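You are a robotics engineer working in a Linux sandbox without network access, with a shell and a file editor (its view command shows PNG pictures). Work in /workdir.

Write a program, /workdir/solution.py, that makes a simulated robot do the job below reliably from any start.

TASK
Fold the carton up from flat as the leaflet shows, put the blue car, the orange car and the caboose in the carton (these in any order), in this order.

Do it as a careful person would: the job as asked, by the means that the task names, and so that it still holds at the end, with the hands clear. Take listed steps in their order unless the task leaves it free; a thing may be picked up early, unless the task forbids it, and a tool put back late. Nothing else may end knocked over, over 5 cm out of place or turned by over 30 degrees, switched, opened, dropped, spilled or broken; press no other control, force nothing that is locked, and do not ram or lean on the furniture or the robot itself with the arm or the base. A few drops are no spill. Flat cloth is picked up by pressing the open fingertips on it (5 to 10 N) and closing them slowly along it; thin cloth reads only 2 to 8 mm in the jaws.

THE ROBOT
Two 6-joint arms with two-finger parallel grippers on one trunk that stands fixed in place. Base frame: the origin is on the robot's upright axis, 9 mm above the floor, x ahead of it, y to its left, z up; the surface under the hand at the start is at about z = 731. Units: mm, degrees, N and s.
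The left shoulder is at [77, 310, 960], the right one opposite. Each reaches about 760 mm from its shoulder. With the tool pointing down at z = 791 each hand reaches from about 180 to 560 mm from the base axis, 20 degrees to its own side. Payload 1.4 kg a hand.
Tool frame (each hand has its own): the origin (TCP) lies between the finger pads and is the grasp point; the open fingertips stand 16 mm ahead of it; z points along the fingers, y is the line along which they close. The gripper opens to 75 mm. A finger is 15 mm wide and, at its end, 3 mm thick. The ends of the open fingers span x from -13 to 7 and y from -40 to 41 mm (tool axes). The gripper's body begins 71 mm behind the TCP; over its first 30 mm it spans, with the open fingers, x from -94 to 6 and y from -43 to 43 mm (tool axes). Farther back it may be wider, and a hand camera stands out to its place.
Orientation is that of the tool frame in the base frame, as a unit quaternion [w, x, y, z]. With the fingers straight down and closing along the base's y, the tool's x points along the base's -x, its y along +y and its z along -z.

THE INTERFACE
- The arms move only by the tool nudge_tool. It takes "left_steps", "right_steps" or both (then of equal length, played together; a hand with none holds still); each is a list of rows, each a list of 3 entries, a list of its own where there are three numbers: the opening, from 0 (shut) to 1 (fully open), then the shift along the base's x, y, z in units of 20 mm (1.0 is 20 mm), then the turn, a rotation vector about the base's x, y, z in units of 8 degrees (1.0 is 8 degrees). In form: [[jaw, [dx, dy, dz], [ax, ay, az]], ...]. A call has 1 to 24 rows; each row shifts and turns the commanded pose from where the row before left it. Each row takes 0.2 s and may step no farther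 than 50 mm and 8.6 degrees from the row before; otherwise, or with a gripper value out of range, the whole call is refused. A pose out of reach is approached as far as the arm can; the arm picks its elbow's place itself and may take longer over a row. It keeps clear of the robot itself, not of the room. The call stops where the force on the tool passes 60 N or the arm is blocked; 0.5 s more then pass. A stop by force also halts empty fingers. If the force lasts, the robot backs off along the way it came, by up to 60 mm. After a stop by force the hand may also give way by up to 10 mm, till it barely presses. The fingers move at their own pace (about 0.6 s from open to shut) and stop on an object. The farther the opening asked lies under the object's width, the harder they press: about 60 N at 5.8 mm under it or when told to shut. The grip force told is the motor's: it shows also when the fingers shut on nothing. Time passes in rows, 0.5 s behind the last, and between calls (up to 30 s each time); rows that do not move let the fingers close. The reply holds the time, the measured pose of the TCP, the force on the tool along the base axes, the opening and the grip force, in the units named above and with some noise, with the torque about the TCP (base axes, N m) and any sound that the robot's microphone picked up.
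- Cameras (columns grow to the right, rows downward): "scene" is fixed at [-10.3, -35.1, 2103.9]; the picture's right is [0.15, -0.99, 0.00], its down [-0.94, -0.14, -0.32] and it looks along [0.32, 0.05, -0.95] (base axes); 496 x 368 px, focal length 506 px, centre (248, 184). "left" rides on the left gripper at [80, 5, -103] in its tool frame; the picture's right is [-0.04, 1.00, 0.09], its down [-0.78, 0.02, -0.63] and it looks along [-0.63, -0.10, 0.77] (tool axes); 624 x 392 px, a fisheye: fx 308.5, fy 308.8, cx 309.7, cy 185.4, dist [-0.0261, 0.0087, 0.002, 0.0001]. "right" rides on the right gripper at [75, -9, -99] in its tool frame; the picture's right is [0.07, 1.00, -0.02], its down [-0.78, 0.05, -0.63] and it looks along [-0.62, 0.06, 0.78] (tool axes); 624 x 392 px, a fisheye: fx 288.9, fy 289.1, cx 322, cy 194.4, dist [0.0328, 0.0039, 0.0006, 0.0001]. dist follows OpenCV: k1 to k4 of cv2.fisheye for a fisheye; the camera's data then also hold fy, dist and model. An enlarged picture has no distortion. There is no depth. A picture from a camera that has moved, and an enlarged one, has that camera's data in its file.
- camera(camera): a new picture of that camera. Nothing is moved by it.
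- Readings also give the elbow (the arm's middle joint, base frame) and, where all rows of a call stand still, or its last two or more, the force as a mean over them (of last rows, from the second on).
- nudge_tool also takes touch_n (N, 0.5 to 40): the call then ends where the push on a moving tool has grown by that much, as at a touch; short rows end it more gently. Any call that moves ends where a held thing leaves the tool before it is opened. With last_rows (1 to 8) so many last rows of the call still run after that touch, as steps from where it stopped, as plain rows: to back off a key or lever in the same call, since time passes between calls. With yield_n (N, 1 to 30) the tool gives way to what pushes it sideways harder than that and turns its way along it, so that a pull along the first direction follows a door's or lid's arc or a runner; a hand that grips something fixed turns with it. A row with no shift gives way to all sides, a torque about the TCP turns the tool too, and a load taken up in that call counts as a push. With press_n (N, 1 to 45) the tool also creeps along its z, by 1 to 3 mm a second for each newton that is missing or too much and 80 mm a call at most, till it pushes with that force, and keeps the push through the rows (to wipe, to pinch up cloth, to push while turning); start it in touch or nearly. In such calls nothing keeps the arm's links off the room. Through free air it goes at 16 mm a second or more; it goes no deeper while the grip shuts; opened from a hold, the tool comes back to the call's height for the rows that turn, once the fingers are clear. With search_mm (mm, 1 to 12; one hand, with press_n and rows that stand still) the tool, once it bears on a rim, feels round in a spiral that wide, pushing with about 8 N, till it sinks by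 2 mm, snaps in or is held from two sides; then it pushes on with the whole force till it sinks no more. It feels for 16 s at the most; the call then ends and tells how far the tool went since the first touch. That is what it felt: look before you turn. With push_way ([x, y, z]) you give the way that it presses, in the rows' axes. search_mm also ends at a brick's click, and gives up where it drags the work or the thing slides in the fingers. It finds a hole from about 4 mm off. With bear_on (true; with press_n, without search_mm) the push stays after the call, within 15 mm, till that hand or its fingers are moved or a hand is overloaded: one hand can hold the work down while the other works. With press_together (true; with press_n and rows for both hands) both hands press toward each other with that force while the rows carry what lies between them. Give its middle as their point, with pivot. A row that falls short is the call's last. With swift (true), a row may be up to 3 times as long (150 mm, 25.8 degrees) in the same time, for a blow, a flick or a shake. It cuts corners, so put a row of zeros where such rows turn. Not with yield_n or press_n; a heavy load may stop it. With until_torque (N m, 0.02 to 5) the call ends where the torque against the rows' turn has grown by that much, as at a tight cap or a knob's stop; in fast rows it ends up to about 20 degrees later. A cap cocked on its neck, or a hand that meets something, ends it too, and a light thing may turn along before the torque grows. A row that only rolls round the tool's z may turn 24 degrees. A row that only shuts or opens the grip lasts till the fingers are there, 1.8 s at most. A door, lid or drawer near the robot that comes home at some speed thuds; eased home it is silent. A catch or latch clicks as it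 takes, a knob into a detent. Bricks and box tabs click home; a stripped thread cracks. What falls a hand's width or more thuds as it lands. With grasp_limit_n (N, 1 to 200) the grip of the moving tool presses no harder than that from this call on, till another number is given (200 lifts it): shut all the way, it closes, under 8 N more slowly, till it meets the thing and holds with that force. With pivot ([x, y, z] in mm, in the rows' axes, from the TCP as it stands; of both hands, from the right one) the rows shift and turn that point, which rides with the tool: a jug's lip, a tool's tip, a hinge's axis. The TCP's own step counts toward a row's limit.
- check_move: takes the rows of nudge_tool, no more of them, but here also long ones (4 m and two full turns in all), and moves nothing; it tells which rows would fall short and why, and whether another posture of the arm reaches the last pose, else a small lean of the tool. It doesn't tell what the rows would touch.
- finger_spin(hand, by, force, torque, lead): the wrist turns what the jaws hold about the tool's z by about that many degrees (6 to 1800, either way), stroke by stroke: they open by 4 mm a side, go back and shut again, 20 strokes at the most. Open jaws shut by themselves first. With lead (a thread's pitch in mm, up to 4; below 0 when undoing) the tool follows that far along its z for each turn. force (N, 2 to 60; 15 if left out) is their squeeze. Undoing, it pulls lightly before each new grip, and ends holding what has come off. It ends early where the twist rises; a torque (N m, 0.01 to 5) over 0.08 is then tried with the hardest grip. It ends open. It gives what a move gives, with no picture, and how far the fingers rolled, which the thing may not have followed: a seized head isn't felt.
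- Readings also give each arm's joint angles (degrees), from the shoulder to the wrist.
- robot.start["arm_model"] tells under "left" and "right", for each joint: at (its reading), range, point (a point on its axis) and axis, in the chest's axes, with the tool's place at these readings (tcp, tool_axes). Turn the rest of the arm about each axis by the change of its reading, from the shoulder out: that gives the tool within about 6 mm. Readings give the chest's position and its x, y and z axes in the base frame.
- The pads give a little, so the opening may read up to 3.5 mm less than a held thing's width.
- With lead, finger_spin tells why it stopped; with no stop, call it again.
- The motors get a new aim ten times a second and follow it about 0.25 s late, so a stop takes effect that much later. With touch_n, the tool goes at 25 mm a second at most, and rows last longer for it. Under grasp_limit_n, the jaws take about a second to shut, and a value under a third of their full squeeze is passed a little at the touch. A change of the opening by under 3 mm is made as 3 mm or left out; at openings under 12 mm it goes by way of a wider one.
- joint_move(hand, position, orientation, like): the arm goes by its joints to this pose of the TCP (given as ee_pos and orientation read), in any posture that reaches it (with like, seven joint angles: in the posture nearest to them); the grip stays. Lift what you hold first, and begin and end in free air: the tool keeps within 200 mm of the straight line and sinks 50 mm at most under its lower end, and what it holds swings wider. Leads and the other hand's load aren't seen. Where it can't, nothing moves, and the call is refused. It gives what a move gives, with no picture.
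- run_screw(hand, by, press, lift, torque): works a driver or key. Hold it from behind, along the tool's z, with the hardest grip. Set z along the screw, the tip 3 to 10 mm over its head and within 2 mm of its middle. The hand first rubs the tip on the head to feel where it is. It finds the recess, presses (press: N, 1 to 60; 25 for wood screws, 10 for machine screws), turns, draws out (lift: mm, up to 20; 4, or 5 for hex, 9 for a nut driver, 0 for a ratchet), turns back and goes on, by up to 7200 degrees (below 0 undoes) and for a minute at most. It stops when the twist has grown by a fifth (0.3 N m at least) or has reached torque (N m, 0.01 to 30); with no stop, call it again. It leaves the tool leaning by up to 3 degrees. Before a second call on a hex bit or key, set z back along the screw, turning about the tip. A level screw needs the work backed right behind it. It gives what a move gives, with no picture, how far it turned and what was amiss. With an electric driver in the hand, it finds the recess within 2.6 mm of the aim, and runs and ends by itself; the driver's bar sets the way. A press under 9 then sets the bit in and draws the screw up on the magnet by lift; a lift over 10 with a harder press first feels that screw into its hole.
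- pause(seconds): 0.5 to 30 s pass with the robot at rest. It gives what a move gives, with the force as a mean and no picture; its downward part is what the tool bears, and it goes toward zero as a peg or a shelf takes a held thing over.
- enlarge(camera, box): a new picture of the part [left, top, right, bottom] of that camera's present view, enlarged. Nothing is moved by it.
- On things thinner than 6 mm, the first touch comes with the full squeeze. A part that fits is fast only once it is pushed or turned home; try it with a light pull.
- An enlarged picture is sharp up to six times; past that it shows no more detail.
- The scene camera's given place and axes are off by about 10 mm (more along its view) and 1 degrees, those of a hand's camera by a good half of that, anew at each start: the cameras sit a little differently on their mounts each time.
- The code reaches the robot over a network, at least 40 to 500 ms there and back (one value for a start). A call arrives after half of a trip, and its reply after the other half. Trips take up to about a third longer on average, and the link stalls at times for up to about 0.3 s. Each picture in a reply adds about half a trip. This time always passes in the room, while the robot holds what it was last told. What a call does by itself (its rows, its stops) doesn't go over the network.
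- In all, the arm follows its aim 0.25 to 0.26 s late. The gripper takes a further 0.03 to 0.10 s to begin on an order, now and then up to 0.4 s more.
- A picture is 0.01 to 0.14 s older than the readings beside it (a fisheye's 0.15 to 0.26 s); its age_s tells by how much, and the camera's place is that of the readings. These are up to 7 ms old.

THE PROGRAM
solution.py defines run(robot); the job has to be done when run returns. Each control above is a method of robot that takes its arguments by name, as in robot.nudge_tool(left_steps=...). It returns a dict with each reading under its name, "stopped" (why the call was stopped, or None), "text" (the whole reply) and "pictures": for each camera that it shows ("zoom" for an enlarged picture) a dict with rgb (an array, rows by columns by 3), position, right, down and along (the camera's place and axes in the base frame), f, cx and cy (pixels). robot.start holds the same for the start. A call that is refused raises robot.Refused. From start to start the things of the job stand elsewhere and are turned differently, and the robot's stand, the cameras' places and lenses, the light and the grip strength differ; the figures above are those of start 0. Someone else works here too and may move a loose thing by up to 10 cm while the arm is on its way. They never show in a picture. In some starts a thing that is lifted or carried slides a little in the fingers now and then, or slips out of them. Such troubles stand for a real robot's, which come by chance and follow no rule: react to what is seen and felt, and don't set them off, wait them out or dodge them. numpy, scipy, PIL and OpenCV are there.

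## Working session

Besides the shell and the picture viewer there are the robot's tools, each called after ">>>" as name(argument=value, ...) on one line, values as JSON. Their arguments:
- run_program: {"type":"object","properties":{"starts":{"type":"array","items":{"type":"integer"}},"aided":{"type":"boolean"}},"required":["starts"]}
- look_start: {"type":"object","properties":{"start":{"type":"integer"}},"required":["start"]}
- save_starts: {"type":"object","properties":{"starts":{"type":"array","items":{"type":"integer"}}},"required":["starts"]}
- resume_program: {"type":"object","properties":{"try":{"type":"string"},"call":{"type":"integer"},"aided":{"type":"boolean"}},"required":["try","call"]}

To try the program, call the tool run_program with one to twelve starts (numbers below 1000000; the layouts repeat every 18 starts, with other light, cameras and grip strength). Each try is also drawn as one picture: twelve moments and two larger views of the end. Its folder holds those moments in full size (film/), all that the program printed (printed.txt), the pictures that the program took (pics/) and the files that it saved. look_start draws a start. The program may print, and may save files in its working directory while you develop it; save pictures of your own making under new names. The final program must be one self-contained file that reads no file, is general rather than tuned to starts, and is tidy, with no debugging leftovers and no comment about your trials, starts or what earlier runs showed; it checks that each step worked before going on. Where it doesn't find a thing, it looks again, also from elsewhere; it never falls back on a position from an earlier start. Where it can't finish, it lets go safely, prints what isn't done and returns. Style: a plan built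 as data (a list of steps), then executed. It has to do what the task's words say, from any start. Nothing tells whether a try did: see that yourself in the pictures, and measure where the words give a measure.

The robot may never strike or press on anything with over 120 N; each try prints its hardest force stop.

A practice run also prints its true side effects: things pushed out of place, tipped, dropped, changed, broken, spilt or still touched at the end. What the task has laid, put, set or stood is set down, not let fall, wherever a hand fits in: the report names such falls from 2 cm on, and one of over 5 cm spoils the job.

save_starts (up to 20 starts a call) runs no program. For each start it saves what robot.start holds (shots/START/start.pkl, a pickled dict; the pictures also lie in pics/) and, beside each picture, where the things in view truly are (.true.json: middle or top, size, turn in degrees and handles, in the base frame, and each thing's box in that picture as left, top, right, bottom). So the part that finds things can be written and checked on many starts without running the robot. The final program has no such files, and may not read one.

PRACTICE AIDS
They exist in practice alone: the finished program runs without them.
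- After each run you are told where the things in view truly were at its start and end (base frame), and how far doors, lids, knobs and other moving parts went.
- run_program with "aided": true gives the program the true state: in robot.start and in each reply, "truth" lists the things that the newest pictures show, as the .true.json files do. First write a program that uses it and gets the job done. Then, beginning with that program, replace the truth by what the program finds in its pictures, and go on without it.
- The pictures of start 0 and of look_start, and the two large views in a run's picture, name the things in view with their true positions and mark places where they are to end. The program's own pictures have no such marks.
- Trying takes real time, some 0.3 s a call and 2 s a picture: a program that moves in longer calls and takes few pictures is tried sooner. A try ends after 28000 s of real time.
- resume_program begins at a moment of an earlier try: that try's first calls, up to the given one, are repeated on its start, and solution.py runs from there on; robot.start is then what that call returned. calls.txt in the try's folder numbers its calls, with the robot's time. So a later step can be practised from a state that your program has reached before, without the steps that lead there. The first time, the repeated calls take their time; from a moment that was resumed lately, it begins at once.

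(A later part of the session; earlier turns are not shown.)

```bash
cd /workdir && ls && wc -l src/*.py && cat build.sh && cat tools/clean.py && ls runs | tail -12
```

```text
build.sh
dev
pics
runs
shots
solution.py
src
start0
tmp
tools
   113 src/10_geometry.py
   269 src/20_arm.py
   198 src/30_vision.py
   135 src/40_carton.py
   197 src/45_tracking.py
   151 src/47_cars.py
   196 src/50_space.py
   233 src/60_eyes.py
   571 src/70_folding.py
   163 src/75_packing.py
   115 src/80_job.py
  2341 total
#!/bin/bash
cat src/*.py "$@" > solution.py
# builds the final single file without debug hooks
import glob,re
s=''.join(open(f).read() for f in sorted(glob.glob('/workdir/src/*.py')))
s=s.replace('''        for a, b in SPLIT(ways):
            self.rig.play({worker: ways[a:b], hold.hand: counter[a:b]}, step=9, grasp_limit_n=squeeze)
''','''        self.rig.play({worker: ways, hold.hand: counter}, step=9, grasp_limit_n=squeeze)
''')
s=re.sub(r'(?m)^ *DBG\d?\(.*\n','',s)
assert 'DBG' not in s and 'SPLIT' not in s
open('/workdir/solution.py','w').write(s.rstrip()+'\n'); compile(s,'s','exec')
074_start33
074_start35
075_start35
076_start22
077_start19
077_start21
077_start22
077_start23
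077_start24
077_start27
078_start24
079_start24
```

```bash
cd /workdir && cat src/75_packing.py
```

```text
# ---------------------------------------------------------------- packing

CAR_GRIP = 14.0
CARRY_HEIGHT = 88.0
LET_GO = 9.0


def waist(name, car):
    """Where the middle between the fingertips belongs on a car, in its own frame, and its width there."""
    foot, model = -car.size[2] / 2, MODELS[name]
    if car.roll:
        return vec(0, -np.sign(car.roll) * WHEELS / 2, foot + 11), car.size[1] - WHEELS
    return vec(0, 0, foot + model.eaves * car.size[0] / model.size[0] - 14), car.size[1]


def finger_backs(name, car, height):
    """Points on the outside of both fingers, so high over the car's foot, when they let it go."""
    middle, width = waist(name, car)
    thickness = np.interp(height - car.size[2] / 2 - middle[2], (0, 22, 60), (3, 7, 23))
    return carry(car.pose, middle + np.outer((1, -1), ((width + LET_GO) / 2 + thickness) * Y))


class Packer:
    """Puts the cars into the carton side by side, along its length."""

    def __init__(self, rig, space, mover, eyes, folder):
        self.rig, self.space, self.mover, self.eyes, self.folder = rig, space, mover, eyes, folder
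        self.set_down = set()

    def lane(self, name, x, yaw):
        """The car as it would stand in the carton, so far behind the middle."""
        car = self.space.cars[name]
        return car._replace(pose=self.space.carton @ level_pose(x, 0, CARD + car.size[2] / 2, yaw))

    def berths(self, name):
        """Places for a car that leave the fingers room: by a wall while more cars are to come, else in the widest gap."""
        space, found = self.space, []
        neighbours = [space.cars[other] for other in space.packed() if other != name]
        for side, yaw in product((1, -1), (90, -90)):
            options = []
            for x in range(0, 56):
                placed = self.lane(name, side * x, yaw)
                outline = footprint(placed._replace(size=placed.size + 12))
                high, low = (np.vstack([outline, finger_backs(name, placed, height)]) for height in (WALL_HEIGHT - 4, 44))
                by_wall = INSIDE[0] - np.abs(within(space.carton, high)[:, 0]).max()
                room = min([by_wall] + [beside(other, low).min() for other in neighbours])
                waste = by_wall if len(neighbours) < len(MODELS) - 1 else -room
                options.append(Option(waste + 5 * max(0, -room), None, None, placed.pose))
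            found.append(best(options))
        return [berth.choice for berth in found if berth.cost < best(found).cost + 2]

    def sidings(self, name):
        """Places for a car on the table along its own end of the board, clear of the carton and of the other cars."""
        space, car = self.space, self.space.cars[name]
        y, z = np.sign(within(space.board, car.pose[:3, 3])[1]) * (BOARD_HALF[1] + 40), car.size[2] / 2 - BOARD_THICKNESS
        taken = np.vstack([carry(space.carton, rim_points(PANELS, space.folds)), *map(footprint, space.without([name]).cars.values())])
        poses = [space.board @ level_pose(x, y, z, yaw) for x, yaw in product((-90, 90, 115), (0, 180))]
        return [pose for pose in poses if beside(Car(pose, car.size + (20, 50, 0)), taken).min() > 0]

    def grips(self, name):
        """The jaws close across the car's middle; each option also tells how the car then sits in the hand."""
        space, car, options = self.space, self.space.cars[name], []
        middle, width = waist(name, car)
        for hand, yaw, lean, tilt, spare in product(self.rig.hands, (0, 180), range(-30, 31, 10), (0, 10, -10, 20, -20), (30, 20, 12)):
            square = turn(Y, lean) @ downward(yaw)
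            grip = way(car.pose, middle, turn(X, tilt) @ square, min(width + spare, FULL_JAW))
            load = car._replace(pose=np.linalg.inv(way(np.eye(4), middle, square, 0).pose))
            hover = shifted(grip, car.pose[:3, :3] @ turn(X, tilt) @ (62 * Z))
            lifted = shifted(grip, CARRY_HEIGHT * Z)._replace(jaw=0)
            options.append(Option(abs(lean) / 4 + abs(tilt) + (30 - spare) / 2, hand, [hover, grip, lifted], load))
        return space.without([name]).rank(options, space.standing(), enough=10)

    def transfer(self, name, berths):
        """The best way down into one of the berths, with the grip on the car that allows it."""
        space, options = self.space, []
        for grip, berth in product(self.grips(name), berths):
            low = Way(berth @ np.linalg.inv(grip.choice.pose), 0)
            options.append(Option(grip.cost, grip.hand, [shifted(low, CARRY_HEIGHT * Z), low], grip))
        return best(space.without([name, *space.packed()]).rank(options))

    def prospects(self, name):
        """How hard a car is to pack; while the carton is empty and easy to move, how hard the hardest car is."""
        cars, unknown = self.space.cars, Option(0, None, None)
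        if self.space.packed():
            return [self.transfer(name, self.berths(name)) if name in cars else unknown]
        each = [self.transfer(other, [self.lane(other, 0, yaw).pose for yaw in (90, -90)]) for other in cars if self.grips(other)]
        return [max(each, key=cost_of, default=unknown)]

    def urgency(self, name):
        """A car that has fallen into the carton comes first, then one on its side, which needs a berth by a wall."""
        return 2 * (name in self.space.packed()) + (name in self.space.cars and self.space.cars[name].roll != 0)

    def holds_car(self, hand, name):
        return bool(hand.load) and abs(hand.width - waist(name, hand.load)[1]) < 14

    def pick_up(self, name, grip, later):
        """Takes the car as the hand sees it from right above; gives the waypoints that would put it back."""
        rig, hand = self.rig, grip.hand
        self.mover.travel(hand, grip.ways + later)
        correction = self.eyes.apparent_car(hand, name).pose @ np.linalg.inv(self.space.cars[name].pose)
        hover, low, lifted = (w._replace(pose=correction @ w.pose) for w in grip.ways)
        rig.settle(hand, hover)
        rig.move(hand, low, low, step=8, touch_n=25)
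        DBG('at car', hand, self.space.cars[name].pose, 0, low)
        rig.move(hand, *[low._replace(jaw=0)] * 3, grasp_limit_n=CAR_GRIP)
        DBG('grip', hand, self.space.cars[name].pose, 0, low)
        hand.load = grip.choice
        del self.space.cars[name]
        return [lifted, low._replace(jaw=0)]

    def release(self, name, hand):
        """Notes that the hand no longer has the car, which is taken to lie under it."""
        pose, size = hand.pose @ hand.load.pose, hand.load.size
        self.space.cars[name] = hand.load._replace(pose=level_pose(*pose[:2, 3], self.space.carton[2, 3] + CARD + size[2] / 2, yaw_of(pose)))
        hand.load = None

    def put_down(self, name, hand, above, low):
        """Lowers the car till its wheels bear, opens the jaws a little and rises."""
        try:
            if not self.holds_car(hand, name):
                raise Trouble("the %s isn't in the fingers" % name)
            self.rig.move(hand, shifted(low, 12 * Z), step=8)
            DBG('near', hand, self.space.carton, 0, low)
            self.rig.move(hand, *[shifted(low, -3 * Z)] * 2, step=4)
            DBG('low', hand, self.space.carton, 0, low)
        finally:
            self.release(name, hand)
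        free = hand.goal._replace(jaw=hand.width + LET_GO)
        self.rig.move(hand, free, free, above._replace(jaw=free.jaw), step=10)
        DBG('up', hand, self.space.carton, 0, above)

    def move_car(self, name, places):
        """Carries a car to one of the places that a function gives for it; if that fails, it goes back."""
        self.eyes.locate_car(name)
        descent = self.transfer(name, places(name))
        hand, way_back = descent.hand, self.pick_up(name, descent.choice, descent.ways)
        try:
            if self.holds_car(hand, name):
                self.rig.move(hand, way_back[0], step=12)
            if self.holds_car(hand, name):
                descent = self.folder.arrive(descent)
        except Trouble:
            with suppress(Trouble):
                self.mover.travel(hand, way_back)
            self.put_down(name, hand, *way_back)
            raise
        self.put_down(name, hand, *descent.ways)

    def pack(self, name):
        self.set_down.discard(name)
        self.move_car(name, self.berths)
        self.set_down.add(name)

    def hindrance(self):
        """The car that most keeps the carton from sliding to a good place, if there is one and it can go elsewhere."""
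        def cost_without(*names):
            return min(map(cost_of, Moves(self.rig, self.space.without(names)).places()), default=np.inf)

        movable = [name for name in self.space.without(self.space.packed()).cars if self.sidings(name)]
        name = min(movable, key=cost_without, default=None)
        return name if name and cost_without(name) < cost_without() - 1 else None
```

```bash
cd /workdir && cat src/80_job.py && cat dev/t1.py && cat dev/dbg.py
```

```text
# ---------------------------------------------------------------- the job

# A step treats each of its parts in any order. Progress tells how far a part is (1 is done),
# prospects how hard it would be where the carton lies, and act has one go at it.
Step = namedtuple("Step", "text parts progress prospects act urgency", defaults=[lambda part: 0])
MOST_GOES, MOST_SETBACKS = 80, 8


class Job:
    """Holds the plan, and works through it with a look at the work after each go."""

    def __init__(self, robot):
        self.rig, self.space = Rig(robot), Space(TABLE_MIDDLE, TABLE_MIDDLE)
        self.mover = Mover(self.rig, self.space)
        self.eyes = Eyes(self.rig, self.space, self.mover)
        self.folder = folder = Folder(self.rig, self.space, self.mover, self.eyes)
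        self.packer = packer = Packer(self.rig, self.space, self.mover, self.eyes, folder)
        self.done, self.setbacks = set(), Counter()
        self.plan = [
            Step("raise the front and the back wall", WALLS, self.wall_up, folder.moves.wall_raisings, folder.raise_wall),
            Step("fold the four ears in", EARS, self.ear_in, folder.moves.ear_sweeps, folder.tuck_ear),
            Step("raise the side walls", OUTERS, self.side_up, folder.moves.side_sweeps, folder.raise_side),
            Step("roll the side walls over till their tabs click", INNERS, folder.lockedness, folder.lockings, folder.lock_side,
                 self.uncurled),
            Step("put the cars in the carton", list(MODELS), self.car_packed, packer.prospects, packer.pack, packer.urgency),
        ]

    def has_rolled_side(self):
        return any(self.space.folds[inner] > CURLED for inner in INNERS)

    def wall_up(self, wall):
        return self.space.folds[wall] / 50 + self.has_rolled_side()

    def ear_in(self, ear):
        return self.space.folds[ear] / (74 - 4 * self.setbacks[ear]) + self.has_rolled_side()

    def side_up(self, outer):
        return max(self.space.folds[panel] for panel in side_flap(outer)) / 18

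    def uncurled(self, inner):
        """A flap that has sprung back curled is best left till the other side holds the walls upright."""
        return self.space.folds[inner] < CURLED or is_rolled(inner, self.space.folds)

    def car_packed(self, name):
        gently = name in self.packer.set_down or self.setbacks[name] > 2
        return (name in self.space.packed()) * (1 if gently else 0.05)

    def open_parts(self, step):
        """The parts that aren't done; one that was done has to fall back clearly to be taken up again."""
        for part in step.parts:
            if step.progress(part) >= 1:
                self.done.add(part)
            elif step.progress(part) < 0.75:
                self.done.discard(part)
        return [part for part in step.parts if part not in self.done]

    def make_room(self, step, part, effort):
        """Slides the carton to where the part is easier to get at; if nothing else helps, a car is set aside for that."""
        haul = self.folder.moves.better_place(step.prospects, part, effort)
        if not haul and effort == np.inf and (name := self.packer.hindrance()):
            self.packer.move_car(name, self.packer.sidings)
            self.eyes.look_over()
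            haul = self.folder.moves.better_place(step.prospects, part, effort)
        if haul:
            self.folder.shift_carton(haul)
            self.eyes.look_over()

    def have_a_go(self, step, parts):
        """Treats the easiest of the parts, and looks whether that has brought it on."""
        moves, self.space.restlessness = self.folder.moves, 0
        efforts = {part: moves.effort(step.prospects, part) for part in parts}
        part = min(parts, key=lambda part: min(efforts[part], 90) + 50 * self.setbacks[part] - 95 * step.urgency(part))
        before, effort = step.progress(part), efforts[part] + 10 * self.setbacks[part]
        DBG5(self, part, efforts)
        try:
            if effort > EASY:
                self.make_room(step, part, effort)
            self.space.restlessness = 12 * self.setbacks[part]
            step.act(part)
        except Trouble as trouble:
            print("While trying to %s: %s" % (step.text, trouble))
            self.mover.back_off()
        self.space.restlessness = 0
        self.eyes.look_over()
        if step.progress(part) < min(1, before + 0.08):
            self.setbacks[part] += 1
        else:
            self.rig.left.wariness = self.rig.right.wariness = 0.0

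    def execute(self):
        for _ in range(MOST_GOES):
            step = next(filter(self.open_parts, self.plan), None)
            parts = step and [part for part in self.open_parts(step) if self.setbacks[part] < MOST_SETBACKS]
            if not parts:
                return
            self.have_a_go(step, parts)

    def finish(self):
        """Takes the hands away and tells what isn't done."""
        self.mover.back_off()
        for hand in self.rig.hands:
            with suppress(Trouble):
                self.mover.withdraw(hand)
        for step in filter(self.open_parts, self.plan):
            print("Not done: %s (%d of %d left)" % (step.text, len(self.open_parts(step)), len(step.parts)))


def run(robot):
    job = Job(robot)
    try:
        job.eyes.survey()
        job.execute()
    except Trouble as trouble:
        print("Can't go on: %s" % trouble)
    job.finish()
def run(robot):
    job=boot(robot,globals().get("STATE"))
    try:
        if "STATE" in globals(): job.eyes.look_over()
        job.execute()
    except Trouble as e: print("CAN'T",e)
    job.finish(); print('END',G['spy'].n,G['spy'].t)
import pickle,time,zlib
np.set_printoptions(suppress=True,precision=1,linewidth=200)
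class Spy:
    def __init__(s,r): s.r=r; s.start=r.start; s.Refused=r.Refused; s.T={}; s.n=0; s.note(r.start); s.seen=set(); s.pics=[]; s.t=0
    def note(s,r):
        for t in r.get('truth',[]): s.T[t['name']]=t
        s.t=r.get('time_s',0) or getattr(s,'t',0)
    def __getattr__(s,k):
        def f(**kw):
            r=getattr(s.r,k)(**kw); s.note(r); s.n+=1
            if k=='nudge_tool':
                for l in r['text'].split('\n'):
                    if not l.startswith(('time_s','head pan','stops so far','left_','right_','chest','left joints allow','right joints allow','hardest')): print('  !',s.n,l[:170])
            if k=='check_move' and 'fall short' in r['text']:
                G['short']=G.get('short',0)+1
                if G['short'] in (1,2,9,30): print('  !',s.n,'CHECK',len(list(kw.values())[0]),list(kw)[0][0],r['text'][-420:].replace('\n',' '))
            if k=='nudge_tool': G['short']=0
            if k in('camera','enlarge') and 'space' in G:
                rig,space=G['rig'],G['space']
                pickle.dump(dict(n=s.n,cam=kw['camera'],pic=list(r['pictures'].values())[0],T=s.T,shift=G['shift'],hands=[(h.errors,h.reading,h.width,h.jaw) for h in rig.hands],casts=[h.cast for h in rig.hands],cars={k:tuple(v) for k,v in space.cars.items()},loads=[h.load and tuple(h.load) for h in rig.hands],
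                    carton=space.carton,board=space.board,folds={tuple(k):v for k,v in space.folds.items()},tag=G.get('tag')),open('view_%03d.pkl'%s.n,'wb'))
            return r
        return f
G={}
def tpose(t,top=0): return level_pose(*t['centre'][:2],t['foot_top_z'][top],t['yaw']+90)
def tfolds(T=None):
    T=T or G['spy'].T; g=lambda n:T.get('carton '+n,{}).get('now',0); S={1:'left ',-1:'right '}; F={-1:'front ',1:'back '}
    f={p:g(F[p.x]+'wall') for p in WALLS}; f.update({p:g(S[p.y]+F[p.x]+'ear') for p in EARS}); f.update({p:g(S[p.y]+'outer wall') for p in OUTERS})
    f.update({p:g(S[p.y]+'wall top')+g(S[p.y]+'inner wall') for p in INNERS}); return f
def angles():
    T=G['spy'].T; c=T.get('carton')
    now={''.join(w[0] for w in n.split()[1:]):round(t['now']) for n,t in sorted(T.items()) if n.startswith('carton') and 'now' in t}
    if c: now['c']=(*map(int,c['centre']),int(c['yaw']))
    ang=' '.join('%s=%s'%(k,v) for k,v in now.items() if v!=G.get('now',{}).get(k,0)); G['now']=now
    return ang
_P=print
def print(*a): open('log.txt','a').write(' '.join(map(str,a))+'\n')
def DBG(tag,hand,frame,inner,goal=None):
    R=frame[:3,:3].T@hand.pose[:3,:3]
    p=within(frame,carry(hand.pose,pad(R,hand.width,inner)))
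    if goal is not None: p=frame[:3,:3].T@(hand.pose[:3,3]-goal.pose[:3,3])
    if 'hook' in G and tag[0]=='w': G['hook']()
    print(G['spy'].n,tag,hand.name[0],p,'w%.0f g%.0f'%(hand.width,hand.squeeze),'F',(frame[:3,:3].T@hand.force).round().astype(int),'H%.0f'%G['rig'].other(hand).force[2],angles())
def SPLIT(w,n=0): k=G.get('split',99) if not n or G.get('split',99)==99 else n; return [(a,min(len(w),a+k)) for a in range(0,len(w),k)]
def zoom(rig,P,mm=150):
    v=G['scene']; u=v.project(P); h=mm*v.focal[0]/norm(P-v.pose[:3,3])
    rig.robot.enlarge(camera='scene',box=[max(0,u[0]-h*1.35),max(0,u[1]-h),min(496,u[0]+h*1.35),min(368,u[1]+h)])
def tcars(space):
    T=G['spy'].T; d=G['shift']
    for n in('blue car','orange car','caboose'):
        if n in T: space.cars[n]=Car(d@level_pose(*T[n]['centre'],T[n]['yaw']),vec(*T[n]['size']))
def tcarton(space):
    p=G['shift']@tpose(G['spy'].T['carton']); p[2,3]=space.carton[2,3]; space.carton=p
def save(job):
    rig,space=job.rig,job.space
    pickle.dump(dict(n=G['spy'].n,T=G['spy'].T,hands=[(h.errors,h.command,h.jaw) for h in rig.hands],casts=[h.cast for h in rig.hands],cars={k:tuple(v) for k,v in space.cars.items()},
      deeds={tuple(k):[d.__name__ for d in v] for k,v in job.folder.deeds.items()},clicked=[tuple(p) for p in job.folder.clicked],set_down=job.packer.set_down,carton=space.carton,board=space.board,folds={tuple(k):v for k,v in space.folds.items()},shift=G['shift']),open('state_%d.pkl'%G['spy'].n,'wb'))
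def carerr(n,c,rel=None):
    t=G['spy'].T.get(n)
    if not t or 'shift' not in G: return n[:2]+'?'
    tp=G['shift']@level_pose(*t['centre'],t['yaw'])
    if rel is not None: tp=rel@tp
    return '%s[%s y%d r%d L%+d]'%(n[:2],I(within(tp,c.pose[:3,3])),(yaw_of(c.pose)-yaw_of(tp)+90)%180-90,c.roll,c.size[0]-t['size'][0])
def boot(robot,state=None):
    G['spy']=spy=Spy(robot); job=Job(spy); rig,space,eyes=job.rig,job.space,job.eyes; G['t0']=time.time(); G['job']=job
    lo,lc,fc=eyes.look_over,eyes.locate_car,eyes.find_cars
    def look():
        G['tag']='look'; lo(); G['tag']=None; save(job); tf=tfolds(); t=ttrue(); angles()
        print(spy.n,'t%.0f r%.0f c%.0f'%(spy.t,time.time()-G['t0'],time.process_time()),'LOOK',I(tf.values()),'err',I([space.folds[k]-tf[k] for k in tf]),'|',I(change_between(t,space.carton)[[0,1,5]]),
          *['%s(%s t%d)%s'%(n[:2],I(within(tpose(spy.T['carton']),vec(*spy.T[n]['centre']))),spy.T[n]['tilt'],carerr(n,space.cars[n],space.carton@np.linalg.inv(t))[2:]) for n in space.packed()])
    def locate(n):
        tag=G.get('tag'); G['tag']='car'; lc(n); G['tag']=tag; print(spy.n,'located',carerr(n,space.cars[n]))
    def find(ns):
        if 'shift' not in G:
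            d=change_between(tpose(spy.T['carton']),space.carton); G['shift']=space.carton@np.linalg.inv(tpose(spy.T['carton'])); G['rig'],G['space']=rig,space
            print('carton',d,'board',change_between(tpose(spy.T['stock box kit board'],1),space.board)-d)
        tag=G.get('tag'); G['tag']='cars'; fc(ns); G['tag']=tag; print(spy.n,'found',*[carerr(n,c) for n,c in space.cars.items()])
    eyes.look_over,eyes.locate_car,eyes.find_cars=look,locate,find
    if state:
        s=pickle.loads(state); spy.T={**s['T'],**spy.T}; spy.n+=s['n']; space.carton,space.board,G['shift']=s['carton'],s['board'],s['shift']; space.folds={Panel(*k):v for k,v in s['folds'].items()}
        eyes.folds_seen=dict(space.folds); G['rig'],G['space']=rig,space
        for h,v in zip(rig.hands,s['hands']): h.errors,h.command,h.jaw=v; h.goal=h.here
        if 'casts' in s:
            for h,c in zip(rig.hands,s['casts']): h.cast=c
            space.cars={k:Car(*v) for k,v in s['cars'].items()}; job.folder.clicked={Panel(*p) for p in s['clicked']}; job.packer.set_down=s['set_down']
            job.folder.deeds={p:[getattr(job.folder,d) for d in s.get('deeds',{}).get(tuple(p),['press_home']*(p in job.folder.clicked))] for p in INNERS}
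        else:
            tcars(space); job.folder.clicked={p for p in INNERS if space.folds[p]>ROLLED}
            for h in rig.hands:
                v=eyes.lenses[h]; v.pose=h.camera_pose(v); v.take_white(carry(space.carton,vec(*product(range(-50,51,10),range(-70,71,10),[CARD])))); h.cast=v.cast
    else:
        eyes.survey(); save(job)
    return job
def I(v): return ' '.join('%d'%round(x) for x in v)
def ttrue():
    p=G['shift']@tpose(G['spy'].T['carton']); p[2,3]=G['space'].carton[2,3]; return p
def DBG2(m,hand):
    tip=hand.pose[:3,3]; print(G['spy'].n,'hover %s sh%.2f'%(hand.name[0],m.share()),within(m.carton,tip+m.slips[0][:3])-within(G['space'].carton,tip),m.slips[0][3:])
def DBG3(cs,score,due,new,old):
    n=[k for k,m in MODELS.items() if m is cs.model][0]
    if G.get('tag')!='look' or score<.35*due: print(G['spy'].n,'follow',carerr(n,new),'%.2f of %.0f'%(score/due,due),I(within(old.pose,new.pose[:3,3])))
def DBG4(m,k):
    if k>1 or m.share()<.85: print(G['spy'].n,'match %d sh%.2f'%(k,m.share()))
def DBG5(job,part,efforts):
    print('==',part if isinstance(part,str) else ' '.join(map(str,part)),'%.0f'%efforts[part],'sb%d'%job.setbacks[part])
    if sum(job.setbacks.values())>G.get('most',4): raise Trouble('dev stop')
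    G['split']=G.get('splits',{}).get(getattr(part,'kind',0),99)
```

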